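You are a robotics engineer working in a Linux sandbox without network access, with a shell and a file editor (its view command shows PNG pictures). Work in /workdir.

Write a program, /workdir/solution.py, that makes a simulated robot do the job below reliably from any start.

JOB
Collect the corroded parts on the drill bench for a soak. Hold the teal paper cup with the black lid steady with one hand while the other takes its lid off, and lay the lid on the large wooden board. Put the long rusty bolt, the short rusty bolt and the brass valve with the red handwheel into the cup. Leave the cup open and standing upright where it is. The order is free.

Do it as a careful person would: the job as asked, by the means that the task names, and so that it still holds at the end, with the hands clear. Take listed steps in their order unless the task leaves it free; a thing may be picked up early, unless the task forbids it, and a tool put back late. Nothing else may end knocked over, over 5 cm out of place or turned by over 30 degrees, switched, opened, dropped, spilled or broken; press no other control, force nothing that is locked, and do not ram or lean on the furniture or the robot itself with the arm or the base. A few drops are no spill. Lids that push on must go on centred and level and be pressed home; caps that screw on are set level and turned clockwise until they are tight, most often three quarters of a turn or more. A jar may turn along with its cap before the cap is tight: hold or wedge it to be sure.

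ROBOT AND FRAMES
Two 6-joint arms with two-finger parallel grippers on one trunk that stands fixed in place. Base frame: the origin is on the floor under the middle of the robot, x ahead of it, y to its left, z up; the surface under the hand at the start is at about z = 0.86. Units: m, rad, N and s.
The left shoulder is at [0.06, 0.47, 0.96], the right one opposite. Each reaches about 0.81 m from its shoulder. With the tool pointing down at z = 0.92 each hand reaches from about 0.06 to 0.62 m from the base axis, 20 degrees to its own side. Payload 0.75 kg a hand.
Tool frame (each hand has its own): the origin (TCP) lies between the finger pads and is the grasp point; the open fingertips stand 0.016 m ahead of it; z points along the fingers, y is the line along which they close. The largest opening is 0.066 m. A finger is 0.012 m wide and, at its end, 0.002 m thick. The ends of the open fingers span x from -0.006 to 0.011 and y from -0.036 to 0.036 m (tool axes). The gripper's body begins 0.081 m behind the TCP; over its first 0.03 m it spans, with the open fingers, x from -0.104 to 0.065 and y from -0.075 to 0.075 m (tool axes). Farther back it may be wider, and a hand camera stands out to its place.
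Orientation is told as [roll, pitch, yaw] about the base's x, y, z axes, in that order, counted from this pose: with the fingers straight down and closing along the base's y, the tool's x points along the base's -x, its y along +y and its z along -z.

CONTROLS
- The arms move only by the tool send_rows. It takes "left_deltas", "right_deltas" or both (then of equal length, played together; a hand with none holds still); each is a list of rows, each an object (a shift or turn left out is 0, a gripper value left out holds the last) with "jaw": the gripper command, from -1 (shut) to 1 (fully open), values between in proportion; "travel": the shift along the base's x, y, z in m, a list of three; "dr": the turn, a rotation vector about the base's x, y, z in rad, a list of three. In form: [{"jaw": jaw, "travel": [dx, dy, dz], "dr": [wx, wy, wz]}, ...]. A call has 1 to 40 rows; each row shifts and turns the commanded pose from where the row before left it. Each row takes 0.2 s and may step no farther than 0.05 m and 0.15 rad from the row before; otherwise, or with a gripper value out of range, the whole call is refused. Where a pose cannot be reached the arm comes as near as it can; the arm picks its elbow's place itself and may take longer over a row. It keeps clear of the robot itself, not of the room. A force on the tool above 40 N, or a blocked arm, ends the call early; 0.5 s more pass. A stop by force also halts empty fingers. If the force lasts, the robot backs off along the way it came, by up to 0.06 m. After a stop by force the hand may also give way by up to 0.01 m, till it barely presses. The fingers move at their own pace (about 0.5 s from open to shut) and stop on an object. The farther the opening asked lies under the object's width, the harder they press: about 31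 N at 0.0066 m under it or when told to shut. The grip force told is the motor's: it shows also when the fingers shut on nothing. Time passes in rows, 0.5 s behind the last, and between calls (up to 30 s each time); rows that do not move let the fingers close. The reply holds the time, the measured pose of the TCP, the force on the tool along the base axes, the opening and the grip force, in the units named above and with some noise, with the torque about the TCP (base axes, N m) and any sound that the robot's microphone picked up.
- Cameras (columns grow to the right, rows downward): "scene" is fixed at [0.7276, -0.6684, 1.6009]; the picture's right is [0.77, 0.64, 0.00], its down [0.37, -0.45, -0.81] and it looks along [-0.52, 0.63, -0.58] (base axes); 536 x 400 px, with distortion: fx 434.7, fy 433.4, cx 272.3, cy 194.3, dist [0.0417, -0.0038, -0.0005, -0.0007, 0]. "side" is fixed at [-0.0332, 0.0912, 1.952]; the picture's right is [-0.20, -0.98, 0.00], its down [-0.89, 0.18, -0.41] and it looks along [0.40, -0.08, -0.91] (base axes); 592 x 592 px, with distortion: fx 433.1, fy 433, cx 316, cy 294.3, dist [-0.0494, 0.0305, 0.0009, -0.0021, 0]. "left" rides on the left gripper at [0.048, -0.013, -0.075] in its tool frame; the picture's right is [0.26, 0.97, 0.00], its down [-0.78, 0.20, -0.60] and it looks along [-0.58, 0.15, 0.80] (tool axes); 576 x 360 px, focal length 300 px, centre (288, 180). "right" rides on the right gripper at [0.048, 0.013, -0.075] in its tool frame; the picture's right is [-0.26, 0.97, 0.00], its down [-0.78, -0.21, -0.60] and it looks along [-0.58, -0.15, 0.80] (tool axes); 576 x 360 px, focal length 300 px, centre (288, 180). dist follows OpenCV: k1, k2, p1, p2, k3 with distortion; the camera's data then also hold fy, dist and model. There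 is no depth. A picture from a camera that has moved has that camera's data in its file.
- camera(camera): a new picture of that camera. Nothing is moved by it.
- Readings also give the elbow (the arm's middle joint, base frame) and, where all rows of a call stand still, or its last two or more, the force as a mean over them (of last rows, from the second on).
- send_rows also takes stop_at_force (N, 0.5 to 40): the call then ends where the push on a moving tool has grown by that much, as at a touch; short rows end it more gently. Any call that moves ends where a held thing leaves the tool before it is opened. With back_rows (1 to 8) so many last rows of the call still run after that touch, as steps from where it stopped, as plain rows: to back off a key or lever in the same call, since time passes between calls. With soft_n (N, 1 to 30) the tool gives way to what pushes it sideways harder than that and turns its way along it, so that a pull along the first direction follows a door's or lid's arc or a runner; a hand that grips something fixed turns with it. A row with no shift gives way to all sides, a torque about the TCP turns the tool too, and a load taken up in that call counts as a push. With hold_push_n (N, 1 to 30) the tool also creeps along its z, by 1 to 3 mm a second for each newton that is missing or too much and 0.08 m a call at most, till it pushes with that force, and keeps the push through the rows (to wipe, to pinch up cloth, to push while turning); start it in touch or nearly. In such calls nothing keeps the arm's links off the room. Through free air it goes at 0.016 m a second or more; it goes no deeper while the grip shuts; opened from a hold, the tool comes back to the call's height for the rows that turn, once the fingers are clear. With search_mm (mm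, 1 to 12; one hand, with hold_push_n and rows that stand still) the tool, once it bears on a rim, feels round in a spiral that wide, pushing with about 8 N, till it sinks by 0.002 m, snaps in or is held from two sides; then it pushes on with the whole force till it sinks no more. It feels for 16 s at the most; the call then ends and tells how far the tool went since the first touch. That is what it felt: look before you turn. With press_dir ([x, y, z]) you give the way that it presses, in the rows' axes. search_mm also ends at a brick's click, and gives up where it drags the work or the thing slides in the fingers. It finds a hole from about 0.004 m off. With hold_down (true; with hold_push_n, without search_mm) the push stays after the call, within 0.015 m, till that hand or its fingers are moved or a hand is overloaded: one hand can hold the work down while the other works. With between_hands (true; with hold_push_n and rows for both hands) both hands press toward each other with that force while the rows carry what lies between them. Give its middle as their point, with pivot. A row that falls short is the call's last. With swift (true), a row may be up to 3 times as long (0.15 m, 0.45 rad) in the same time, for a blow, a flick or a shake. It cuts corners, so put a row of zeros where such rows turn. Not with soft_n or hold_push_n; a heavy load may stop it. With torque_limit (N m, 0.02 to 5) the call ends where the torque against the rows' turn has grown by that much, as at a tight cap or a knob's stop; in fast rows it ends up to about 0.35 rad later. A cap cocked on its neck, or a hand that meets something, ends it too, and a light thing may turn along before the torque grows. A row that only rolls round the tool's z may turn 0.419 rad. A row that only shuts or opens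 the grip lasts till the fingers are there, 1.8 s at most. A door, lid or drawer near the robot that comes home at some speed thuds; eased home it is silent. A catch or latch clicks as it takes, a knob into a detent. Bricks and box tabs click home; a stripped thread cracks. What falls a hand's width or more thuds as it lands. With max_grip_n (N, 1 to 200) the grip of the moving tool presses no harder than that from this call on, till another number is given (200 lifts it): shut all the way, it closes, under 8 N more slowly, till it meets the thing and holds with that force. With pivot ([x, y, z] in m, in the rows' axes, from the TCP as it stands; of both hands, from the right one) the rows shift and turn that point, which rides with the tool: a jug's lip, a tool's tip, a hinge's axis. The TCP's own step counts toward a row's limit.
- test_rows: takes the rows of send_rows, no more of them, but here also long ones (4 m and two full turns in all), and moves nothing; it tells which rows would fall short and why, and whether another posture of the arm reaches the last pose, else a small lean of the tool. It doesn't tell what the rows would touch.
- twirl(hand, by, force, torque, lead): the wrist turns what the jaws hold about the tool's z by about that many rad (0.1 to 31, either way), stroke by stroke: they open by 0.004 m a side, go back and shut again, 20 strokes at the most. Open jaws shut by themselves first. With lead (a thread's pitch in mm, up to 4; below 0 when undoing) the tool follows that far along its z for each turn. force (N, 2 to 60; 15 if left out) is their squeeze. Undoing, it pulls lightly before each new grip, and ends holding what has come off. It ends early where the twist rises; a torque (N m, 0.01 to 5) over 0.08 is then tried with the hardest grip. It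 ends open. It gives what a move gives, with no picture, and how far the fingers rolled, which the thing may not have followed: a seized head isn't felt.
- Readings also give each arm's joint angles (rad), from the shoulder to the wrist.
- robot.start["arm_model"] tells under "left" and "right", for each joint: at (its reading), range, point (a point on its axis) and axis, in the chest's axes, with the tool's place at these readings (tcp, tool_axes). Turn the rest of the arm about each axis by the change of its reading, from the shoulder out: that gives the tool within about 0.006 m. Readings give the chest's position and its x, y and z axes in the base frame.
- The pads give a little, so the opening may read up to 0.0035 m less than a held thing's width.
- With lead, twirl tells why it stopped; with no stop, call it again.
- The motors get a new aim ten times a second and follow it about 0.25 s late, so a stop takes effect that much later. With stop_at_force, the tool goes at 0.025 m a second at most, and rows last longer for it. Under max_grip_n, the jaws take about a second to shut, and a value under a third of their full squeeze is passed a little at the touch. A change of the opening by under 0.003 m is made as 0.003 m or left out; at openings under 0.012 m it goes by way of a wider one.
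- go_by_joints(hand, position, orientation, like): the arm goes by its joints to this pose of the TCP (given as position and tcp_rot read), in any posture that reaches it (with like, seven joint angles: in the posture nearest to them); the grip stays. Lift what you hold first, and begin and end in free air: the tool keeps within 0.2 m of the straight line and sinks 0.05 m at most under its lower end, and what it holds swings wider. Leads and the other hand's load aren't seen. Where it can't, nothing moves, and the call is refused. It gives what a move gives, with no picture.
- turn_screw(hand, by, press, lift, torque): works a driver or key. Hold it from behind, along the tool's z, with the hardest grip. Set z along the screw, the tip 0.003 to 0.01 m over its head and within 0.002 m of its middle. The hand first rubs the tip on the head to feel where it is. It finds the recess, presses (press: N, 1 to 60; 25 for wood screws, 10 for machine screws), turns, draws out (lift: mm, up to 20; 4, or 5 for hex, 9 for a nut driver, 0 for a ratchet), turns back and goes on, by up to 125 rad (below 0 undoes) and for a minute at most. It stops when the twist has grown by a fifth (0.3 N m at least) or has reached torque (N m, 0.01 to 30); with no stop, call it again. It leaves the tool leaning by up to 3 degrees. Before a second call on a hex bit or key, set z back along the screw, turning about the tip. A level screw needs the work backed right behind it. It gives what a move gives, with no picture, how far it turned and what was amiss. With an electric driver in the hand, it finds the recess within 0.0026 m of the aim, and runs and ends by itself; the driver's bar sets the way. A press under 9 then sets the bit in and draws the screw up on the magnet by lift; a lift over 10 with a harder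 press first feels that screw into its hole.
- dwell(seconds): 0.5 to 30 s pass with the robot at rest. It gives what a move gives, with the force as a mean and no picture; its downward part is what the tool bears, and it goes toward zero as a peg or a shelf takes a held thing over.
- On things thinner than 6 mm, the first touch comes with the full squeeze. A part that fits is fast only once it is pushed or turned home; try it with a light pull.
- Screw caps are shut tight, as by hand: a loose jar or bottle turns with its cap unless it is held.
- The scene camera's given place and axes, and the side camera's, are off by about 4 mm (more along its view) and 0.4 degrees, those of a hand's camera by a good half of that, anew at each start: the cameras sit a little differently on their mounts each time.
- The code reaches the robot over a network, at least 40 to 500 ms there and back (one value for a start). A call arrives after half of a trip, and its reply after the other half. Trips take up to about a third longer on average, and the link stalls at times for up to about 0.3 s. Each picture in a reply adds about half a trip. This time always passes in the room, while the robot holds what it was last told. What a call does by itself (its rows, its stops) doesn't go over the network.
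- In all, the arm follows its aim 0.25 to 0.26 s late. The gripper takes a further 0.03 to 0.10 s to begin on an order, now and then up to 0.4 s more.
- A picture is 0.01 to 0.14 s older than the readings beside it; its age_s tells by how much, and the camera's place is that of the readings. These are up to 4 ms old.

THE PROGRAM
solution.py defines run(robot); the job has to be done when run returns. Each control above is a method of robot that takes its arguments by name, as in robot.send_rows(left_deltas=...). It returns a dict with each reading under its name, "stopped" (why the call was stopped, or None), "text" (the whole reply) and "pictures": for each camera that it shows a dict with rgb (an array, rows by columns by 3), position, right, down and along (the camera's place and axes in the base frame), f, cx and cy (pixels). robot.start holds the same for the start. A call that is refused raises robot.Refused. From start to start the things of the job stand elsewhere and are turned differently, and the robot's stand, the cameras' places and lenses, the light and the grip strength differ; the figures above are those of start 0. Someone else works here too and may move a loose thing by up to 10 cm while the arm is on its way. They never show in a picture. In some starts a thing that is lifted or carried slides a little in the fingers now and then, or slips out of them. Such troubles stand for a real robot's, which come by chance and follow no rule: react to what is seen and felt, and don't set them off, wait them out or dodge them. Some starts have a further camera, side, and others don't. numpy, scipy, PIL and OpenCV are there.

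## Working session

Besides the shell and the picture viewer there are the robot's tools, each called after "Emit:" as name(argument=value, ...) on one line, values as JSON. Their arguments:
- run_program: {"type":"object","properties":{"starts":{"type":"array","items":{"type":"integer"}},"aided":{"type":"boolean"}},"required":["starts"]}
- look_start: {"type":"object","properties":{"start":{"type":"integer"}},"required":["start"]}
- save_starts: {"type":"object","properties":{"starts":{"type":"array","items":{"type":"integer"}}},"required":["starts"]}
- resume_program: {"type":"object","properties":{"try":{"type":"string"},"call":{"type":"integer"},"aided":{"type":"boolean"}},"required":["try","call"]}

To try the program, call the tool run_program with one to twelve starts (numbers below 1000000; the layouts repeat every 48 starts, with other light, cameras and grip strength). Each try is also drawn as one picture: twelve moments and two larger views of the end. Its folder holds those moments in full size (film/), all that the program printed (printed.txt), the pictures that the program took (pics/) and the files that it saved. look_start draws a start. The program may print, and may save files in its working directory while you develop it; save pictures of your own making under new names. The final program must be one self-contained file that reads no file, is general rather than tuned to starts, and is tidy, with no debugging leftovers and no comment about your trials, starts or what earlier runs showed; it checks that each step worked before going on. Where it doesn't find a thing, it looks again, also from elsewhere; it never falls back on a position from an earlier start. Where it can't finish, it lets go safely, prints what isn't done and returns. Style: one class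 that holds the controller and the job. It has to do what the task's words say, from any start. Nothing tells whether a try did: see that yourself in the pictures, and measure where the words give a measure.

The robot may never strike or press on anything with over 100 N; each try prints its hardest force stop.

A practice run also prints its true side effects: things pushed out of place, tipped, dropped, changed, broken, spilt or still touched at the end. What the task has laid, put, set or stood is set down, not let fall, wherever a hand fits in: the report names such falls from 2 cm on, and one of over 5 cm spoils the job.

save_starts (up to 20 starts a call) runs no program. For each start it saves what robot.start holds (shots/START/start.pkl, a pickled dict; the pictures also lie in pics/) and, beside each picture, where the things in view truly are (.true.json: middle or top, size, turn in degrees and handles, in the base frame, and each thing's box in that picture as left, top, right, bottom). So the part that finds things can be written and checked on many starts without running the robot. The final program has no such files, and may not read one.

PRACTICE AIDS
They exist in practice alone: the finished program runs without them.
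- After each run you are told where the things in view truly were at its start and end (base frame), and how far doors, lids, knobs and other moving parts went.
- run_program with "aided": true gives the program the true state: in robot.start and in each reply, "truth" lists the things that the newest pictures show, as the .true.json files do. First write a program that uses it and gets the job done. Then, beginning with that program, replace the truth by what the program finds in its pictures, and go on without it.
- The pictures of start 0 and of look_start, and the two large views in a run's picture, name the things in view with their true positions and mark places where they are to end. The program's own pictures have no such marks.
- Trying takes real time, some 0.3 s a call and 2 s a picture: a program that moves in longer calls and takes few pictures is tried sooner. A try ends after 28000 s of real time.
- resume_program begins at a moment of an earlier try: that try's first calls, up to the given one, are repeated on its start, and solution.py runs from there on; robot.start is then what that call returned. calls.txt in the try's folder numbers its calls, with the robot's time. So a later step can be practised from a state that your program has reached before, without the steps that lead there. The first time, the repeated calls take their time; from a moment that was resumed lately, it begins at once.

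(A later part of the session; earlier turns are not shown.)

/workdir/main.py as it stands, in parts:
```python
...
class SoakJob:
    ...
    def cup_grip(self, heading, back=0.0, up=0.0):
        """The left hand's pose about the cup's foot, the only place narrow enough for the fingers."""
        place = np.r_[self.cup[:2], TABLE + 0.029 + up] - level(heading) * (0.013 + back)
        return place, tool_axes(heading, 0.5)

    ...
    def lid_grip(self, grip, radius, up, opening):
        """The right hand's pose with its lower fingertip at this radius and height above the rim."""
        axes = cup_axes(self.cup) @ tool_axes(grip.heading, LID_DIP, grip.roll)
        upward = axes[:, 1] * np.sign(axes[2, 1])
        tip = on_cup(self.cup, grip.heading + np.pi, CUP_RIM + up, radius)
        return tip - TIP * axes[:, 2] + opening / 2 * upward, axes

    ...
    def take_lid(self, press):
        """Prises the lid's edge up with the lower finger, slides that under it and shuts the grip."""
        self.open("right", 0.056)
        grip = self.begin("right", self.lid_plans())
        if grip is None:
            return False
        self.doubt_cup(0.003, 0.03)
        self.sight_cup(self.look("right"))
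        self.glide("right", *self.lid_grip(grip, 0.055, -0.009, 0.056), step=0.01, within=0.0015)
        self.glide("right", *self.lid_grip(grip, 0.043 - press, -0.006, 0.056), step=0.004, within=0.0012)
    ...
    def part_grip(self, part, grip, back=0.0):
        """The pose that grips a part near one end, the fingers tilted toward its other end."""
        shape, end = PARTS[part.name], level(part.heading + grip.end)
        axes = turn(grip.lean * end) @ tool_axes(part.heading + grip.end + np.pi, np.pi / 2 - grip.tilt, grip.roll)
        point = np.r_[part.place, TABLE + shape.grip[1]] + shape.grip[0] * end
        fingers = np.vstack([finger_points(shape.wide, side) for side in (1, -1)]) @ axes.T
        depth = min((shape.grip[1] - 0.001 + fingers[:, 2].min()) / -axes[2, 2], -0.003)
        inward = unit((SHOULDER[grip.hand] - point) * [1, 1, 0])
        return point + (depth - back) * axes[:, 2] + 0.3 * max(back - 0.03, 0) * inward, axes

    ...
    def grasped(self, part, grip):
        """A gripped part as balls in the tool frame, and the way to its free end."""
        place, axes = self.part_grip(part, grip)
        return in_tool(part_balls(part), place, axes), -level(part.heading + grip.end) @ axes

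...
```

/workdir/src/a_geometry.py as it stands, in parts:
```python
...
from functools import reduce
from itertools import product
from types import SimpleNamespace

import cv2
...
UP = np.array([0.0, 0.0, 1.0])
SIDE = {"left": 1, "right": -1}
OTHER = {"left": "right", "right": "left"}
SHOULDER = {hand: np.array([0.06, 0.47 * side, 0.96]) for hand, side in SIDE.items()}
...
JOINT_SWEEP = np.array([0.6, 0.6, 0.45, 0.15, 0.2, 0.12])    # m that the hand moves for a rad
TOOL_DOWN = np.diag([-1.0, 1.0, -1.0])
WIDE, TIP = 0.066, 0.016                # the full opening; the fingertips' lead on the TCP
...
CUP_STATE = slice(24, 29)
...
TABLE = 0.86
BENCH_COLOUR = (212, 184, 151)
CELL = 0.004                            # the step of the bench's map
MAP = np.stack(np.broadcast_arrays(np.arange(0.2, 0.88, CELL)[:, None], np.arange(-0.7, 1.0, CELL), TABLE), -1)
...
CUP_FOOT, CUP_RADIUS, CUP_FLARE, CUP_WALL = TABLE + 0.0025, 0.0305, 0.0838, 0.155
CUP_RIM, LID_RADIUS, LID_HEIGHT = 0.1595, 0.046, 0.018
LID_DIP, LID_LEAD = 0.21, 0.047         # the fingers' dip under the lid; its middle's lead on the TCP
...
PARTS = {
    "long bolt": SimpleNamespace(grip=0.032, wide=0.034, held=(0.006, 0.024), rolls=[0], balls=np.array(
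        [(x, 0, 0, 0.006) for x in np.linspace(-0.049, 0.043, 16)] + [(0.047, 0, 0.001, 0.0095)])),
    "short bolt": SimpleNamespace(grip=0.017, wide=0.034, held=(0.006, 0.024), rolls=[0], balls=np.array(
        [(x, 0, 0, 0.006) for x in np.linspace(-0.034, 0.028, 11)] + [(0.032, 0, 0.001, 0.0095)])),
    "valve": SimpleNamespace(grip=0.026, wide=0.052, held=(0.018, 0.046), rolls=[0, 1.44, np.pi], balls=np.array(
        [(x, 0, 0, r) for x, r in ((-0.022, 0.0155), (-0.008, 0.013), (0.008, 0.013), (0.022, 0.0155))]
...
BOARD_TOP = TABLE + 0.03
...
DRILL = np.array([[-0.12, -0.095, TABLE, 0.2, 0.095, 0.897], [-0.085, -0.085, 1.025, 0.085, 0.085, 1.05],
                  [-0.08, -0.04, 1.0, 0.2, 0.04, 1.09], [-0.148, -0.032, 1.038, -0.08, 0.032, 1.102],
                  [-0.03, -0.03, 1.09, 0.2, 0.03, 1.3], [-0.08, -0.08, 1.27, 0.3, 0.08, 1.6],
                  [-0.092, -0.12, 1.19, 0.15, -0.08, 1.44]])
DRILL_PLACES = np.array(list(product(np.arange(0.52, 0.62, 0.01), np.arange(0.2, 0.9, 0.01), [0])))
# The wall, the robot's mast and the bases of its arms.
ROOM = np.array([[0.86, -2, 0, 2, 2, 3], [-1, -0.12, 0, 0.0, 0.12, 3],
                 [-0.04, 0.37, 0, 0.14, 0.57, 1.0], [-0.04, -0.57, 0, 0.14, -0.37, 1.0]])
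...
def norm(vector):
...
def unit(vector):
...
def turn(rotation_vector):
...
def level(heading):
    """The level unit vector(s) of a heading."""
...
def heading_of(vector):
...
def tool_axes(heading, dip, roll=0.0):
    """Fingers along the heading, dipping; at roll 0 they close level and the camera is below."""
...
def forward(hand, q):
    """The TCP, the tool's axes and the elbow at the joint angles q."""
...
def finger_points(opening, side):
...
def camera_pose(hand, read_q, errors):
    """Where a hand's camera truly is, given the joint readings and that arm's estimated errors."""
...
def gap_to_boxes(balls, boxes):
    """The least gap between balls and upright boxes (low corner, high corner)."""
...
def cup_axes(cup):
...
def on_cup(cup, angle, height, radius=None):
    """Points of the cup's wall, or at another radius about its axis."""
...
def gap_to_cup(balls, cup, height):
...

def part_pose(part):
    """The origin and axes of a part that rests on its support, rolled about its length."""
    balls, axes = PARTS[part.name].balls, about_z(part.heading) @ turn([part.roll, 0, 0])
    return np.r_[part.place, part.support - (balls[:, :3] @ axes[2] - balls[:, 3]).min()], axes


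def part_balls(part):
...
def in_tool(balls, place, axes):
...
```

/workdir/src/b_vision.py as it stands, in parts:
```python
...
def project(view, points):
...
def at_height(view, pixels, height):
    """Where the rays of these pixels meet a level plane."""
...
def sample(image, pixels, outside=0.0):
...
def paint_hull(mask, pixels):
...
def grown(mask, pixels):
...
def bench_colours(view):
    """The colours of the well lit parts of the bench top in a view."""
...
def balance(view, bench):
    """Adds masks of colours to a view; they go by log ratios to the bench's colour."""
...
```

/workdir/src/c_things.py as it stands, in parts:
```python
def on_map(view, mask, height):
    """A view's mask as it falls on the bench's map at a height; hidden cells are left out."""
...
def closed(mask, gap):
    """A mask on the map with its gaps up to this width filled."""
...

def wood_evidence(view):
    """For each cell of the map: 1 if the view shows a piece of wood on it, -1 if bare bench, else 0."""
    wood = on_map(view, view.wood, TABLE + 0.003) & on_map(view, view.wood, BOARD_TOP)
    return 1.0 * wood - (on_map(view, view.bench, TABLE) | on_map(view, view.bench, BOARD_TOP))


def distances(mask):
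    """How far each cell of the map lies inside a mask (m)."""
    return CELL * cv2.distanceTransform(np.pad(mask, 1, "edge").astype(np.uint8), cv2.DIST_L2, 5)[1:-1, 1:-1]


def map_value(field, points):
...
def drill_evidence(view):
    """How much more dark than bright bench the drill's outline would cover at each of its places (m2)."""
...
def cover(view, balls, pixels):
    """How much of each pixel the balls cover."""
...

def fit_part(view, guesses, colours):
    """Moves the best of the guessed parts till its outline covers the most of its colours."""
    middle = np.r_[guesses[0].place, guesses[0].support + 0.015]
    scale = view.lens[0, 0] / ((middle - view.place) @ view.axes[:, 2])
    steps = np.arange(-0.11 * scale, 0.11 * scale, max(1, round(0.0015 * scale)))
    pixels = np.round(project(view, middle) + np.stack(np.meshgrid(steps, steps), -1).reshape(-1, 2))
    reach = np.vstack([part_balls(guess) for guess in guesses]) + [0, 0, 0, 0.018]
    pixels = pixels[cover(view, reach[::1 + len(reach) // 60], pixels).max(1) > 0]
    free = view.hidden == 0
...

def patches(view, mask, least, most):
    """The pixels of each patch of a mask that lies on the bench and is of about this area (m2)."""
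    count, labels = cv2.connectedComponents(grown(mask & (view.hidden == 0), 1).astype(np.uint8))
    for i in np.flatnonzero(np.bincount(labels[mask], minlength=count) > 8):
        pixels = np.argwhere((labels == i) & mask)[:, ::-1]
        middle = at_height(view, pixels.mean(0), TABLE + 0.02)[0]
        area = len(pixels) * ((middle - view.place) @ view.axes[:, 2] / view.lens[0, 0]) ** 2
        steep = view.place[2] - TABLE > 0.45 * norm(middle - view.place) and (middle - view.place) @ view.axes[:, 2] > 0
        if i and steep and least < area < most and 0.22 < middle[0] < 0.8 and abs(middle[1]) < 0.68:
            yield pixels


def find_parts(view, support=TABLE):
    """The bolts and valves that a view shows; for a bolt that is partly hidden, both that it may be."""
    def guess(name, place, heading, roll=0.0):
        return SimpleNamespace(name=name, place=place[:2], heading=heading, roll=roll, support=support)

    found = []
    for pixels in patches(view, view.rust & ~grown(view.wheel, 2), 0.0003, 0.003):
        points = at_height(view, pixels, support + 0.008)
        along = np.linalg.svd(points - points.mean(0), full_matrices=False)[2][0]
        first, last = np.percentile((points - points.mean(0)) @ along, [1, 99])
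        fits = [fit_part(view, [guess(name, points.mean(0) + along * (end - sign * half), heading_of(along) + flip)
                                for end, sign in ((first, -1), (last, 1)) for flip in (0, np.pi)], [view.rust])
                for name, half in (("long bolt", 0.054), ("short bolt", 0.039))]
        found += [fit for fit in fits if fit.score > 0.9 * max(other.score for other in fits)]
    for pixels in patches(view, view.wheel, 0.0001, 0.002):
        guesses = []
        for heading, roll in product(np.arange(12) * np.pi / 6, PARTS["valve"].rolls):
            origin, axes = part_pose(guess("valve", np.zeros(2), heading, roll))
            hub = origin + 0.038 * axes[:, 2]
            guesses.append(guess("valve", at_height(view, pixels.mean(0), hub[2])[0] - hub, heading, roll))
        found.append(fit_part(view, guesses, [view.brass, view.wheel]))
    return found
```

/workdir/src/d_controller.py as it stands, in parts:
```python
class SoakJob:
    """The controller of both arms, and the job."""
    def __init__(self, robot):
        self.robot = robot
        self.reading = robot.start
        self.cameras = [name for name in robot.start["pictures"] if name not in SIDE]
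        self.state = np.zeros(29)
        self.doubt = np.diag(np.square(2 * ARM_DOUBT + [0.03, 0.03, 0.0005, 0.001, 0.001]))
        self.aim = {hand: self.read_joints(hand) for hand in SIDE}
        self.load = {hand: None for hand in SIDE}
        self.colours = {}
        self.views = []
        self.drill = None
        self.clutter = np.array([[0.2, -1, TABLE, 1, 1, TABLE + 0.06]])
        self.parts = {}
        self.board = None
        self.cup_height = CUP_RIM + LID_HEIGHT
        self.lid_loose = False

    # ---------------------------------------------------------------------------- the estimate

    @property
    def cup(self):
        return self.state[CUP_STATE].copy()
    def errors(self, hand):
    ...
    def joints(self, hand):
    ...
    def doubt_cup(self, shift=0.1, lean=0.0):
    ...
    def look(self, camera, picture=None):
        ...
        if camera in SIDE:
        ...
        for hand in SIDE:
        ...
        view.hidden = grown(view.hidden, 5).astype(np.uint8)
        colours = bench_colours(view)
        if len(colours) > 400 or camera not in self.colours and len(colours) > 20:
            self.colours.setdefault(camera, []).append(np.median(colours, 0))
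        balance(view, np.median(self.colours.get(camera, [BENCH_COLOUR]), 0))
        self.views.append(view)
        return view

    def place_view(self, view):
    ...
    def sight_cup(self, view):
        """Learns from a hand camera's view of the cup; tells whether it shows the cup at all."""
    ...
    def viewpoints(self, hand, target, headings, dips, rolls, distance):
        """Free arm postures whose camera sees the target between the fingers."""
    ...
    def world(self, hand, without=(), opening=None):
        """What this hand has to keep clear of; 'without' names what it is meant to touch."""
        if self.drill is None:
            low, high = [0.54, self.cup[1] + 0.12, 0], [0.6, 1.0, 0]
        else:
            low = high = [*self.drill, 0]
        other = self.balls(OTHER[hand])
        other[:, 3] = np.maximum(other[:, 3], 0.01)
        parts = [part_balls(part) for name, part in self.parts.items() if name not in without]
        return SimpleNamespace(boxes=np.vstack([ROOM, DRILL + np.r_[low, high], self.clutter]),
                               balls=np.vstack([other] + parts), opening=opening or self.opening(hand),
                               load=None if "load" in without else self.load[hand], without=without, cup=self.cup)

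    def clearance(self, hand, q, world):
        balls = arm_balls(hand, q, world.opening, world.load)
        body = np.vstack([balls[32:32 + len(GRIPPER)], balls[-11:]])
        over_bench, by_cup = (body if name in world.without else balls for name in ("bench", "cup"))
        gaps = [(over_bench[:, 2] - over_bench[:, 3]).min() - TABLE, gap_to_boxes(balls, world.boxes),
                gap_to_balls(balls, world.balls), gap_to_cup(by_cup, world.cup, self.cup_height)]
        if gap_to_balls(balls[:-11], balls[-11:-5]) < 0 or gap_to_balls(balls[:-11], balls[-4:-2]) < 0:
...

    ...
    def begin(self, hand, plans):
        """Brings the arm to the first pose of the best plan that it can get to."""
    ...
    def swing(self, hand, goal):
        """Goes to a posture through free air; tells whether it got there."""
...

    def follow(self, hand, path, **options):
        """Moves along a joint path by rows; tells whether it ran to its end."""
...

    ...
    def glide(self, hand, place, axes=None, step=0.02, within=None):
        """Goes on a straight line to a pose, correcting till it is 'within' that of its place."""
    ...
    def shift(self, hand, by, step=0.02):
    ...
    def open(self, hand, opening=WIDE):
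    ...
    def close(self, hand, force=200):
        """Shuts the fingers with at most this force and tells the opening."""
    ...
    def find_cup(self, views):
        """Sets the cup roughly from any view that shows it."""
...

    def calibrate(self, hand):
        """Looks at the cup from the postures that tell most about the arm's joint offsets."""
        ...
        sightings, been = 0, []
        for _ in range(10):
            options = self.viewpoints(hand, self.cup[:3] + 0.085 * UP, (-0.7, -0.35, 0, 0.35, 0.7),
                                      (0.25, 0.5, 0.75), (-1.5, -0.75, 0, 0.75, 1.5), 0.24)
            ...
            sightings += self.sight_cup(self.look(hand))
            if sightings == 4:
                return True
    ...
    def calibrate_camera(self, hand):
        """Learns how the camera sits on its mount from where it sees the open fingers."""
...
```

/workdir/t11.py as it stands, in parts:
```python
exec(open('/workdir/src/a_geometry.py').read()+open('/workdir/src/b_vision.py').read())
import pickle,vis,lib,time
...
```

```bash
cd /workdir && python - <<'E'
import re
# ---------------- geometry
s=open('src/a_geometry.py').read()
s=s.replace('''# The wall, the robot's mast and the bases of its arms.''','''CLUTTER = np.array([[0.2, -1, TABLE, 1, 1, TABLE + 0.06]])   # the layer in which loose things may lie
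SEARCH_SPOTS = [(0.45, -0.1), (0.45, -0.35), (0.45, 0.15), (0.65, -0.1), (0.35, 0.35), (0.65, -0.35), (0.65, 0.15)]
# The wall, the robot's mast and the bases of its arms.''')
s=s.replace('''TOOL_DOWN =''','''REST = np.array([0.0, -0.7, 1.7, 0.0, 1.9, 0.0])
TOOL_DOWN =''')
s=s.replace('''


def part_pose(part):''','''
def cup_balls(cup):
    heights = np.linspace(0.03, CUP_RIM - 0.01, 5)
    return np.c_[on_cup(cup, 0, heights, 0), CUP_RADIUS + 0.004 + CUP_FLARE * heights]


def lid_balls(middle, axes):
    """The lid as a ring of balls in the plane of the first two axes."""
    return np.c_[middle + 0.035 * level(np.arange(10) * np.pi / 5) @ axes.T, np.full(10, 0.013)]


def part_pose(part):''')
s=re.sub(r'\n{4,}','\n\n\n',s)
s=s.replace('.min()\n\ndef cup_balls','.min()\n\n\ndef cup_balls')
open('src/a_geometry.py','w').write(s)

# ---------------- things
s=open('src/c_things.py').read()
a=s.index('def wood_evidence'); b=s.index('def distances')
s=s[:a]+'''def opened(mask, width):
    """A mask on the map without what is narrower than this."""
    return ~closed(~mask, width)


def wood_evidence(view):
    """For each cell of the map: 1 if the view shows a piece of wood on it, -1 if bare bench, else 0."""
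    wood = np.all([closed(on_map(view, view.wood, z), 0.02) for z in (TABLE + 0.003, BOARD_TOP)], axis=0)
    bare = on_map(view, view.bench, TABLE) | on_map(view, view.bench, BOARD_TOP)
    return np.where(wood & (MAP[..., 0] > 0.33), 1.0, -1.0 * bare)


'''+s[b:]
a=s.index('def find_parts')
s=s[:a]+'''def find_parts(view, names, wood):
    """The best fit of each of these parts that a view shows as a whole, on the bench or on the wood."""
    def guess(name, place, heading, roll=0.0):
        return SimpleNamespace(name=name, place=place[:2], heading=heading, roll=roll, support=support)

    def support_of(pixels):
        return BOARD_TOP if map_value(wood, at_height(view, pixels.mean(0), BOARD_TOP + 0.01)[0]) > 0.01 else TABLE

    fits = []
    for pixels in patches(view, view.rust & ~grown(view.wheel, 2), 0.0003, 0.003) if set(names) - {"valve"} else ():
        support = support_of(pixels)
        points = at_height(view, pixels, support + 0.008)
        along = np.linalg.svd(points - points.mean(0), full_matrices=False)[2][0]
        first, last = np.percentile((points - points.mean(0)) @ along, [1, 99])
        name, half = ("long bolt", 0.054) if last - first > 0.092 else ("short bolt", 0.039)
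        if name in names and 0.05 < last - first < 0.14:
            fits.append(fit_part(view, [guess(name, points.mean(0) + along * (end - sign * half), heading_of(along) + flip)
                                        for end, sign in ((first, -1), (last, 1)) for flip in (0, np.pi)]))
    for pixels in patches(view, view.wheel, 0.00005, 0.002) if "valve" in names else ():
        support, guesses = support_of(pixels), []
        for heading, roll in product(np.arange(12) * np.pi / 6, PARTS["valve"].rolls):
            origin, axes = part_pose(guess("valve", np.zeros(2), heading, roll))
            hub = origin + 0.038 * axes[:, 2]
            guesses.append(guess("valve", at_height(view, pixels.mean(0), hub[2])[0] - hub, heading, roll))
        fits.append(fit_part(view, guesses))
    return {fit.name: fit for fit in sorted(fits, key=lambda fit: fit.found - fit.missed - fit.beside) if fit.whole}
'''
a=s.index('def fit_part'); b=s.index('def patches')
s=s[:a]+'''def fit_part(view, guesses):
    """Moves the best of the guessed parts till its outline covers the most of its colours.

    Shares of that outline's area: found is on those colours, missed on bare ground, beside left out.
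    """
    name, middle = guesses[0].name, np.r_[guesses[0].place, guesses[0].support + 0.015]
    scale = view.lens[0, 0] / max((middle - view.place) @ view.axes[:, 2], 0.05)
    steps = np.arange(-0.13 * scale, 0.13 * scale, max(1, round(0.0018 * scale)))
    pixels = np.round(project(view, middle) + np.stack(np.meshgrid(steps, steps), -1).reshape(-1, 2))
    reach = np.vstack([part_balls(guess) for guess in guesses]) + [0, 0, 0, 0.018]
    pixels = pixels[cover(view, reach[::1 + len(reach) // 60], pixels).max(1) > 0]
    free = view.hidden == 0
    colours = (view.brass, view.wheel) if name == "valve" else (view.rust,)
    match = np.stack([sample(colour & free, pixels) for colour in colours], -1)
    ground = sample((view.bench | view.wood) & free, pixels) * (1 - match.max(1))
    wheel = PARTS[name].balls[:, 2] > 0.03

    def rated(part, way=0.0, angle=0.0):
        part = SimpleNamespace(**{**vars(part), "place": part.place + way, "heading": part.heading + angle})
        covered = cover(view, part_balls(part), pixels)
        rim = covered[:, wheel].max(1, initial=0)
        body = covered[:, ~wheel].max(1) * (1 - rim)
        sums = (body @ match.max(1) + rim @ match[:, -1], body @ ground + rim @ (ground + match[:, 0]),
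                (1 - body - rim) @ match.max(1))
        part.found, part.missed, part.beside = np.array(sums) / ((body + rim).sum() + 1e-6)
        part.score = sums[0] - sums[1]
        return part

    def refined(part):
        for step in (0.006, 0.003, 0.0015, 0.0007):
            for _ in range(6):
                along = step * level(part.heading)[:2]
                moves = ((along, 0), (along[::-1] * [-1, 1], 0), (0 * along, step / 0.03))
                best = max((rated(part, sign * way, sign * angle) for way, angle in moves for sign in (1, -1)), key=score)
                if best.score <= part.score:
                    break
                part = best
        return part

    score = attrgetter("score")
    part = max(map(refined, sorted(map(rated, guesses), key=score)[-3:]), key=score)
    ring = cover(view, part_balls(part) + [0, 0, 0, 0.01], pixels).max(1) - cover(view, part_balls(part), pixels).max(1)
    part.clear = ring @ ground / (ring.sum() + 1e-6)
    part.whole = min(part.found, part.clear) > (0.5 if name == "valve" else 0.7) and part.beside < 0.5
    part.near = view.hand is not None
    return part


'''+s[b:]
s+='''

def find_lid(view, height):
    """The middle of the lid if a view shows it lying at this height, else None."""
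    dark = on_map(view, view.grey, height + 0.012)
    other = on_map(view, view.bench | view.wood, height + 0.012)
    radius = CELL * norm(np.moveaxis(np.mgrid[-18:19, -18:19], 0, -1))
    disc, ring = radius < LID_RADIUS - 0.004, (radius > LID_RADIUS + 0.012) & (radius < LID_RADIUS + 0.025)
    inside, outside = (cv2.filter2D(1.0 * dark - other, -1, kernel / kernel.sum()) for kernel in (disc, ring))
    best = np.unravel_index((inside - outside).argmax(), inside.shape)
    return np.r_[MAP[best][:2], height] if inside[best] > 0.6 and outside[best] < -0.6 else None
'''
open('src/c_things.py','w').write(s)
s=open('src/a_geometry.py').read()
s=s.replace('from itertools import product\n','from itertools import product\nfrom operator import attrgetter\n')
open('src/a_geometry.py','w').write(s)

# ---------------- controller
s=open('src/d_controller.py').read()
s=s.replace('''        self.drill = None
        self.clutter = np.array([[0.2, -1, TABLE, 1, 1, TABLE + 0.06]])
        self.parts = {}
        self.board = None
        self.cup_height = CUP_RIM + LID_HEIGHT
        self.lid_loose = False
''','''        self.drill = None
        self.wood_votes = np.zeros(MAP.shape[:2])
        self.wood = self.wood_votes - 1         # how far each cell of the map lies inside the wood
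        self.parts = {}                         # those that have been found on the bench
        self.wanted = list(PARTS)               # those that aren't in the cup yet
        self.cup_height = CUP_RIM + LID_HEIGHT
        self.cup_home = None
        self.cup_held = False
        self.lid_loose = False
        self.lid = None                         # where it lies, once it has been laid down
''')
s=s.replace('''        colours = bench_colours(view)
        if len(colours) > 400 or camera not in self.colours and len(colours) > 20:
            self.colours.setdefault(camera, []).append(np.median(colours, 0))
        balance(view, np.median(self.colours.get(camera, [BENCH_COLOUR]), 0))
''','''        colours = bench_colours(view)
        unclipped = colours[colours.max(1) < 250]
        if len(unclipped) > 400 or camera not in self.colours and len(unclipped) > 20:
            self.colours.setdefault(camera, []).append(np.median(unclipped, 0))
        bench = np.median(self.colours.get(camera, [BENCH_COLOUR]), 0)
        balance(view, bench * (np.median(colours[:, 1]) / bench[1] if len(colours) > 100 else 1))
''')
s=s.replace('''        if self.drill is None:
            low, high = [0.54, self.cup[1] + 0.12, 0], [0.6, 1.0, 0]
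        else:
            low = high = [*self.drill, 0]
        other = self.balls(OTHER[hand])
        other[:, 3] = np.maximum(other[:, 3], 0.01)
        parts = [part_balls(part) for name, part in self.parts.items() if name not in without]
        return SimpleNamespace(boxes=np.vstack([ROOM, DRILL + np.r_[low, high], self.clutter]),
                               balls=np.vstack([other] + parts), opening=opening or self.opening(hand),
                               load=None if "load" in without else self.load[hand], without=without, cup=self.cup)
''','''        other = self.balls(OTHER[hand])
        other[:, 3] = np.maximum(other[:, 3], 0.01)
        balls = [other] + [part_balls(part) for name, part in self.parts.items() if name not in without]
        if self.lid is not None and "lid" not in without:
            balls.append(lid_balls(self.lid + 0.008 * UP, np.eye(3)))
        boxes = [ROOM, DRILL + self.drill] + ([] if "bench" in without else [CLUTTER])
        return SimpleNamespace(boxes=np.vstack(boxes), balls=np.vstack(balls), opening=opening or self.opening(hand),
                               load=None if "load" in without else self.load[hand], without=without, cup=self.cup)
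''')
s=s.replace('''        gaps = [(over_bench[:, 2] - over_bench[:, 3]).min() - TABLE, gap_to_boxes(balls, world.boxes),
''','''        aside, above = -map_value(self.wood, balls), balls[:, 2] - BOARD_TOP
        to_wood = np.hypot(np.maximum(aside, 0), np.maximum(above, 0)) + np.minimum(np.maximum(aside, above), 0)
        gaps = [(over_bench[:, 2] - over_bench[:, 3]).min() - TABLE, (to_wood - balls[:, 3]).min(),
                gap_to_boxes(balls, world.boxes),
''')
s=s.replace('''    def follow(self, hand, path''','''    def rest(self, hand):
        return np.abs(self.joints(hand) - REST).max() < 0.15 or self.swing(hand, REST)

    def follow(self, hand, path''')
s=s.rstrip('\n')+'''

    # ------------------------------------------------------------------------ finding the things

    def past_cup(self, view):
        """A copy of a view, placed by the newest estimate, in which the cup counts as hidden."""
        view = SimpleNamespace(**{**vars(view), "hidden": view.hidden.copy()})
        self.place_view(view)
        outline = on_cup(self.cup, np.arange(12)[:, None] * np.pi / 6, np.array([0, self.cup_height]),
                         np.array([CUP_RADIUS, LID_RADIUS]) + 0.008)
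        paint_hull(view.hidden, project(view, outline))
        return view

    def find_drill(self):
        evidence = sum(drill_evidence(self.past_cup(view)) for view in self.views if view.hand != "right")
        places = DRILL_PLACES[evidence > evidence.max() - 0.001]
        self.drill = np.r_[places.min(0), places.max(0)]

    def notice(self, view):
        """Brings the wood's map and the parts' places up to date with a view."""
        view = self.past_cup(view)
        evidence = wood_evidence(view) * (1 if view.hand else 0.6)
        self.wood_votes = np.where(evidence != 0, 0.5 * self.wood_votes + evidence, self.wood_votes)
        wood = opened(closed(self.wood_votes > 0, 0.012), 0.044)
        self.wood = np.minimum(distances(wood), 1) - np.minimum(distances(~wood), 1)
        for name, part in list(self.parts.items()) if view.hand else ():
            fit = fit_part(view, [part])
            if part.near and fit.found > 0.3 and fit.missed < 0.3 * fit.found:
                self.parts[name] = fit
            elif part.near and fit.missed > max(0.25, fit.found):
                del self.parts[name]
        names = [name for name in self.wanted if name not in self.parts or view.hand and not self.parts[name].near]
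        self.parts.update(find_parts(view, names, self.wood))

    def look_at(self, place, distance=0.32):
        """A view of a place on the bench by a free hand, from where it hasn't been looked at before."""
        target, options = np.r_[place[:2], TABLE], []
        for hand in ("right",) if self.cup_held else SIDE:
            for q in self.viewpoints(hand, target, (-0.6, 0, 0.6), (0.9, 1.15, 1.4), (-2.4, -1.5, 0, 1.5, 2.4), distance):
                eye = camera_pose(hand, q - self.errors(hand)[:6], self.errors(hand))[0]
                behind_cup = gap_to_cup(np.c_[np.linspace(eye, target, 12), np.full(12, 0.04)], self.cup, CUP_RIM) < 0
                stale = any(norm(view.place - eye) < 0.05 for view in self.views[-8:])
                options.append((norm((q - self.joints(hand)) * JOINT_SWEEP) + norm((eye - target)[:2]) * 2
                                + behind_cup + stale + 0.4 * (hand == "left"), hand, q))
        for _, hand, q in sorted(options, key=lambda option: option[0])[:6]:
            if self.swing(hand, q):
                view = self.look(hand)
                self.notice(view)
                if hand == "left":
                    self.rest("left")
                return view
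        return None

    def survey(self, names, near=None):
        """Looks about till these parts have been seen from close by; tells whether they all were."""
        for camera in self.cameras:
            self.notice(self.look(camera))
        spots = ([] if near is None else [near]) + 2 * SEARCH_SPOTS
        while spots and not all(name in self.parts and self.parts[name].near for name in names):
            rough = [part for part in self.parts.values() if part.name in names and not part.near]
            self.look_at(rough[0].place if rough else spots.pop(0))
            if rough and self.parts[rough[0].name] is rough[0]:
                spots.insert(0, self.parts.pop(rough[0].name).place)
        return all(name in self.parts for name in names)

    def find_board(self):
        """Looks at the widest piece of wood; tells whether that is wide enough for the lid."""
        for spot in [None] + SEARCH_SPOTS:
            if spot is not None:
                self.look_at(spot)
            if self.wood.max() > 0.045:
                self.look_at(MAP[self.wood > self.wood.max() - 0.01].mean(0), 0.36)
            if self.wood.max() > 0.06:
                return True
        return False
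'''
open('src/d_controller.py','w').write(s)
E
cat > src/e_job.py <<'E'

    # --------------------------------------------------------------------------------- the cup

    def cup_grip(self, heading, back=0.0, up=0.0, place=None):
        """The left hand's pose about the cup's foot, the only place narrow enough for the fingers."""
        foot = np.r_[self.cup[:2] if place is None else place, TABLE + 0.029 + up]
        return foot - level(heading) * (0.013 + back), tool_axes(heading, 0.5)

    def see_cup(self, hand):
        """Sights the cup from where the hand is, else from elsewhere; tells whether it stood as thought."""
        before = self.cup
        if self.sight_cup(self.look(hand)):
            return norm(self.cup[:2] - before[:2]) < 0.015
        self.find_cup([self.look(camera) for camera in self.cameras])
        self.calibrate(hand, 1)
        return False

    def hold_cup(self):
        for _ in range(0 if self.cup_held else 5):
            self.open("left")
            outward = heading_of(self.cup[:3] - SHOULDER["left"])
            options = [SimpleNamespace(heading=outward + by, cost=abs(by), poses=[
                self.cup_grip(outward + by, *where) for where in ((0.09, 0.05), (0.06, 0.004), (0, 0))])
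                for by in np.arange(-0.9, 1.3, 0.1)]
            grip = self.begin("left", self.plan("left", options, self.world("left", ("cup", "bench"))))
            if grip is None:
                self.rest("right")
                continue
            if not self.see_cup("left"):
                continue
            self.glide("left", *self.cup_grip(grip.heading, 0.06, 0.004), step=0.01, within=0.003)
            if not self.see_cup("left"):
                self.shift("left", 0.05 * UP)
                continue
            self.glide("left", *self.cup_grip(grip.heading, 0.03), step=0.005, within=0.0012)
            self.glide("left", *self.cup_grip(grip.heading), step=0.004, within=0.002)
            self.cup_held = True
            if self.close("left", 10) > 0.05:
                break
            self.release_cup()
        return self.cup_held

    def release_cup(self):
        if self.cup_held:
            self.open("left")
            back = -level(heading_of(self.pose("left")[1][:, 2]))
            self.shift("left", 0.06 * back + 0.004 * UP, 0.005)
            self.shift("left", 0.02 * back + 0.05 * UP)
            self.cup_held = False
            self.doubt_cup(0.003, 0.03)
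        self.rest("left")

    def move_cup(self, places):
        """Slides the held cup to the best of these places, or lifts it over what lies in the way."""
        heading, options = heading_of(self.pose("left")[1][:, 2]), []
        for place, lift, by in product(places, (0.002, 0.07), (0, -0.3, 0.3, -0.6)):
            crowded = sum(max(0.14 - norm(part.place - place), 0) for part in self.parts.values())
            poses = [self.cup_grip(heading, 0, lift), self.cup_grip(heading + by, 0, lift, place),
                     self.cup_grip(heading + by, 0, 0, place), self.cup_grip(heading + by, 0.05, 0.004, place)]
            options.append(SimpleNamespace(place=place, poses=[self.pose("left")] + poses,
                                           cost=5 * norm(place - self.cup[:2]) + 10 * (lift + crowded) + abs(by)))
        world = self.world("left", ("bench",))
        world.load, world.cup = in_tool(cup_balls(self.cup), *self.pose("left")), self.cup - [0, 0, 1, 0, 0]
        plans = [plan for plan in self.plan("left", options, world, 0.005) if norm(plan.first - self.joints("left")) < 0.1]
        if not plans:
            return False
        arrived = all(self.glide("left", *pose, step=0.005, within=0.002) for pose in plans[0].poses[1:4])
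        place, axes = self.pose("left")
        self.state[CUP_STATE] = [*(place + 0.013 * level(heading_of(axes[:, 2])))[:2], CUP_FOOT, 0, 0]
        self.doubt_cup(0.005, 0.03)
        return self.regrip_cup() and arrived

    def regrip_cup(self):
        """Lets the cup settle on its foot and takes it again."""
        self.open("left")
        return self.close("left", 10) > 0.05

    def bring_cup_in_reach(self):
        """Moves the cup toward the right hand if that can't get at its lid where it stands."""
        if norm(self.cup[:2] - SHOULDER["right"][:2]) < 0.78 and self.lid_plans():
            return True
        grid = MAP[::5, ::5, :2][self.wood[::5, ::5] < -0.06]
        reach, way = norm(grid - SHOULDER["right"][:2]), norm(grid - self.cup[:2])
        return self.move_cup(grid[(reach > 0.66) & (reach < 0.75) & (grid[:, 0] > 0.345) & (way > 0.03) & (way < 0.35)])

    # --------------------------------------------------------------------------------- the lid

    def lid_grip(self, grip, radius, up, opening):
        """The right hand's pose with its lower fingertip at this radius and height above the rim."""
        axes = cup_axes(self.cup) @ tool_axes(grip.heading, LID_DIP, grip.roll)
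        upward = axes[:, 1] * np.sign(axes[2, 1])
        tip = on_cup(self.cup, grip.heading + np.pi, CUP_RIM + up, radius)
        return tip - TIP * axes[:, 2] + opening / 2 * upward, axes

    def lid_plans(self):
        outward = heading_of(self.cup[:3] - SHOULDER["right"])
        options = [SimpleNamespace(heading=outward + by, roll=roll, cost=abs(by))
                   for by in np.arange(-0.6, 0.61, 0.1) for roll in (np.pi / 2, -np.pi / 2)]
        for option in options:
            option.poses = [self.lid_grip(option, *where, 0.056) for where in ((0.09, -0.007), (0.042, -0.007))]
            option.poses += [self.lid_grip(option, *where, 0.03) for where in ((0.018, 0.011), (0.03, 0.05))]
        return self.plan("right", options, self.world("right", ("cup",), 0.056))

    def take_lid(self, press):
        """Prises the lid's edge up with the lower finger, slides that under it and shuts the grip."""
        self.open("right", 0.056)
        grip = self.begin("right", self.lid_plans())
        self.doubt_cup(0.003, 0.03)
        if grip is None or not self.see_cup("right"):
            return False
        self.glide("right", *self.lid_grip(grip, 0.055, -0.009, 0.056), step=0.01, within=0.0015)
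        self.glide("right", *self.lid_grip(grip, 0.043 - press, -0.006, 0.056), step=0.004, within=0.0012)
        for opening in np.arange(0.048, 0.025, -0.004):
            self.open("right", opening)
            if self.lid_loose:
                break
        else:
            self.glide("right", *self.lid_grip(grip, 0.09, 0.0, opening), step=0.01)
            return False
        for radius in (0.04, 0.034, 0.018):
            self.glide("right", *self.lid_grip(grip, radius, 0.011, opening), step=0.002)
        self.close("right", 10)
        self.glide("right", *self.lid_grip(grip, 0.025, 0.055, 0.016), step=0.005)
        if not self.holds_lid():
            return False
        self.load["right"], self.cup_height = lid_balls(LID_LEAD * UP, np.eye(3)[:, [0, 2, 1]]), CUP_RIM
        return True

    def holds_lid(self):
        return 0.011 < self.opening("right") < 0.022

    def lay_plans(self, room, height):
        """Ways to lay the lid at a height, well inside a region of the map."""
        options, upper = [], np.sign(self.pose("right")[1][2, 1])
        cells = np.argwhere(room[::3, ::3] > min(room.max() - 0.008, 0.066)) * 3
        for cell, by, dip in product(cells[::1 + len(cells) // 12], np.arange(-0.9, 0.91, 0.3), (0.45, 0.55, 0.7)):
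            spot = np.r_[MAP[tuple(cell)][:2], height]
            heading = heading_of(spot - SHOULDER["right"]) + by
            axes = max((tool_axes(heading, dip, roll) for roll in (np.pi / 2, -np.pi / 2)), key=lambda a: upper * a[2, 1])
            edge = spot + LID_RADIUS * level(heading) + 0.003 * UP
            place = edge - (LID_LEAD + LID_RADIUS) * axes[:, 2] + 0.008 * upper * axes[:, 1]
            back = place - 0.035 * level(heading) + 0.004 * UP
            options.append(SimpleNamespace(
                spot=spot, cost=0.3 * abs(by) + 3 * dip + norm(spot - SHOULDER["right"]) - 20 * room[tuple(cell)],
                poses=[(place + 0.06 * UP, axes), (place, axes), (back, axes), (back + 0.06 * UP, axes)]))
        return self.plan("right", options, self.world("right", ("bench", "load"), WIDE), 0.004)

    def lay_lid(self, room, height):
        """Sets the lid's far edge down and lowers its near edge on the opening finger."""
        plan = self.begin("right", self.lay_plans(room(), height))
        if plan is None or not self.holds_lid():
            return False
        self.notice(self.look("right"))
        if map_value(room(), plan.spot) < LID_RADIUS + 0.008:
            return False
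        self.glide("right", plan.poses[1][0] + 0.012 * UP, plan.poses[1][1], step=0.01, within=0.002)
        self.glide("right", *plan.poses[1], step=0.004)
        for opening in (0.025, 0.04, 0.055, WIDE):
            self.open("right", opening)
        self.load["right"], self.lid = None, plan.spot
        for pose in plan.poses[2:]:
            self.glide("right", *pose, step=0.005)
        return True

    def lid_on_board(self):
        """Looks for the lid where it was laid; tells whether it lies wholly on the board."""
        for _ in range(0 if self.lid is None else 3):
            view = self.look_at(self.lid)
            lid = view and find_lid(self.past_cup(view), BOARD_TOP)
            if lid is not None:
                self.lid = lid
                return map_value(self.wood, lid) > LID_RADIUS - 0.01
        return False

    def open_cup(self):
        for press in (0, 0.002, 0.003, 0.004):
            if self.hold_cup() and self.bring_cup_in_reach() and self.take_lid(press):
                break
        else:
            return False
        self.regrip_cup()
        return any(self.lay_lid(lambda: self.wood, BOARD_TOP) for _ in range(3))

    # ------------------------------------------------------------------------------- the parts

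    def part_grip(self, part, grip, back=0.0):
        """The pose that grips a part near one end, the fingers tilted toward its other end."""
        shape, end = PARTS[part.name], level(part.heading + grip.end)
        axes = turn(grip.lean * end) @ tool_axes(part.heading + grip.end + np.pi, np.pi / 2 - grip.tilt, grip.roll)
        point = part_pose(part)[0] + shape.grip * end
        fingers = np.vstack([finger_points(shape.wide, side) for side in (1, -1)]) @ axes.T
        depth = min((point[2] - part.support + fingers[:, 2].min()) / -axes[2, 2], -0.003)
        inward = unit((SHOULDER[grip.hand] - point) * [1, 1, 0])
        return point + (depth - back) * axes[:, 2] + 0.3 * max(back - 0.03, 0) * inward, axes

    def grasped(self, part, grip):
        """A gripped part as balls in the tool frame, and the way to its free end."""
        place, axes = self.part_grip(part, grip)
        return in_tool(part_balls(part), place, axes), -level(part.heading + grip.end) @ axes

    def pick_plans(self, hand, part):
        """The best grips of a part that also suit for putting it into the cup."""
        options = []
        for end, roll, tilt, lean in product((0, np.pi), (0, np.pi), (0, 0.25, 0.5, 0.75), (0, -0.17, 0.17)):
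            if part.name == "valve" and tilt < 0.2:
                continue
            grip = SimpleNamespace(hand=hand, end=end, roll=roll, tilt=tilt, lean=lean)
            grip.cost = 0.3 * (end > 0 and part.name != "valve") + abs(tilt - 0.3) + 4 * abs(lean) + 0.1 * roll
            grip.poses = [self.part_grip(part, grip, back) for back in (0.09, 0.03, 0)]
            options.append(grip)
        plans = self.plan(hand, options, self.world(hand, ("bench", part.name), PARTS[part.name].wide), 0.004, 12)
        return [plan for plan in plans if self.drop_plans(hand, part.name, *self.grasped(part, plan), 1)][:4]

    def drop_plans(self, hand, name, load, down, keep=4):
        """Ways to lower a load, which hangs along 'down' (tool axes), as far into the cup as the hand gets."""
        mouth, options = on_cup(self.cup, 0, CUP_RIM, 0), []
        outward = heading_of(mouth - SHOULDER[hand])
        mouth += PARTS[name].aside * level(heading_of(mouth - SHOULDER["right"]) + np.pi / 2)
        for by, slant in product(np.arange(-1.2, 1.21, 0.15), (0, -0.15) if name == "valve" else (0, -0.15, -0.3, 0.15)):
            dip = np.arcsin(down[2]) + slant
            axes = tool_axes(outward + by, dip, 0 if down[0] > 0 else np.pi)
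            balls = load[:, :3] @ axes.T
            middle = ((balls + load[:, 3:]).max(0) + (balls - load[:, 3:]).min(0)) / 2
            reach = 0.044 + middle @ -level(outward + by)
            low = max(0.018 + 0.18 * reach - reach * np.tan(dip), 0.016 * np.sin(dip) - 0.02)
            place = mouth - middle * [1, 1, 0] + low * UP
            above = place + (0.018 - low - (balls[:, 2] - load[:, 3]).min()) * UP
            away = place + 0.03 * UP - 0.05 * axes[:, 2]
            options.append(SimpleNamespace(cost=0.5 * abs(by) + 2 * abs(slant),
                                           poses=[(above, axes), (place, axes), (away, axes)]))
        return self.plan(hand, options, self.world(hand, ("cup", "load"), 0.04), 0.004, keep)

    def holds(self, hand, name):
        low, high = PARTS[name].held
        return low < self.opening(hand) < high

    def pick(self, hand, name):
        """Takes a part from the bench; returns its grip, or None if it has moved or isn't held."""
        planned = self.parts[name]
        self.open(hand, PARTS[name].wide)
        grip = self.begin(hand, self.pick_plans(hand, planned))
        if grip is None:
            return None
        for back, step in ((0.03, 0.01), (0, 0.004)):
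            self.notice(self.look(hand))
            part = self.parts.get(name)
            if part is None or norm(part.place - planned.place) > 0.012 or np.cos(part.heading - planned.heading) < 0.97:
                self.glide(hand, *grip.poses[0])
                return None
            self.glide(hand, *self.part_grip(part, grip, back), step=step, within=0.0015)
        self.close(hand)
        if not self.holds(hand, name):
            self.open(hand, PARTS[name].wide)
        grip.poses = [self.part_grip(part, grip, back) for back in (0.09, 0.03, 0)]
        for pose in grip.poses[1::-1]:
            self.glide(hand, *pose, step=0.008)
        del self.parts[name]
        if not self.holds(hand, name):
            return None
        self.load[hand], grip.down = self.grasped(part, grip)
        return grip

    def put_in_cup(self, hand, name, grip):
        plan = self.begin(hand, self.drop_plans(hand, name, self.load[hand], grip.down))
        if plan is None or not self.holds(hand, name):
            return False
        self.glide(hand, *plan.poses[0], step=0.01, within=0.002)
        self.glide(hand, *plan.poses[1], step=0.006, within=0.004)
        if norm(self.pose(hand)[0] - plan.poses[1][0]) > 0.012:
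            self.glide(hand, *plan.poses[0], step=0.01)
            return False
        self.open(hand, self.opening(hand) + 0.018)
        self.load[hand] = None
        self.glide(hand, *plan.poses[2], step=0.01)
        return True

    def put_back(self, hand, name, grip):
        """Sets a part down where it was taken, if the hand still holds it."""
        if self.holds(hand, name) and self.swing(hand, grip.first):
            for pose in grip.poses:
                self.glide(hand, *pose, step=0.008, within=0.003)
            self.open(hand, PARTS[name].wide)
            self.glide(hand, *grip.poses[0])
        self.load[hand] = None

    def collect(self, name):
        """Puts a part into the cup: by the right hand while the left steadies the cup, else by either."""
        place = None
        for _ in range(6):
            if not (name in self.parts and self.parts[name].near or self.survey([name], place)):
                return False
            place, hand = self.parts[name].place, "right"
            if not self.pick_plans(hand, self.parts[name]):
                self.release_cup()
                if not self.pick_plans(hand, self.parts[name]):
                    hand = "left"
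                    self.rest("right")
                    self.calibrate(hand, 1)
            grip = self.pick(hand, name)
            if grip is not None and self.put_in_cup(hand, name, grip):
                self.wanted.remove(name)
                return True
            if grip is not None:
                self.put_back(hand, name, grip)
        return False

    # --------------------------------------------------------------------------------- the job

    def prepare(self):
        """Finds the cup and the drill, calibrates both arms and surveys the bench."""
        views = [self.look(camera, self.reading["pictures"][camera]) for camera in self.cameras + list(SIDE)]
        if not self.find_cup(views):
            return False
        for hand in SIDE:
            self.find_drill()
            if not self.calibrate(hand, 4):
                return False
            self.calibrate_camera(hand)
            self.rest("left")
        self.find_drill()
        self.survey(self.wanted)
        return self.find_board()

    def work(self):
        if not self.prepare() or not self.hold_cup():
            return
        self.cup_home = self.cup[:2]
        if not self.open_cup():
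            return
        self.lid_on_board()
        for name in list(self.wanted):
            self.collect(name)
        self.rest("right")
        if norm(self.cup[:2] - self.cup_home) > 0.015 and self.hold_cup():
            self.move_cup([self.cup_home])
        self.release_cup()
E
cat > src/z_run.py <<'E'


def run(robot):
    SoakJob(robot).work()
E
python - <<'E'
s=open('/workdir/src/d_controller.py').read()
s=s.replace('def calibrate(self, hand):','def calibrate(self, hand, count):').replace('if sightings == 4:','if sightings == count:').replace('''        for _ in range(10):
            options = self.viewpoints''','''        for _ in range(2 * count + 2):
            options = self.viewpoints''')
s='\n\n'+s if not s.startswith('\n') else s
open('/workdir/src/d_controller.py','w').write(s)
s=open('/workdir/src/a_geometry.py').read()
s=s.replace('SimpleNamespace(grip=0.032, wide','SimpleNamespace(grip=0.032, aside=0.018, wide').replace('SimpleNamespace(grip=0.017, wide','SimpleNamespace(grip=0.017, aside=-0.018, wide').replace('SimpleNamespace(grip=0.026, wide','SimpleNamespace(grip=0.026, aside=0.0, wide')
open('/workdir/src/a_geometry.py','w').write(s)
E
python -c "
from devrun import *
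print(forward('left',REST))
"
```

```text
(array([0.2125, 0.47  , 1.1959]), array([[-0.971 ,  0.    ,  0.2392],
       [ 0.    ,  1.    ,  0.    ],
       [-0.2392,  0.    , -0.971 ]]), array([-0.0877,  0.47  ,  1.2278]))
```

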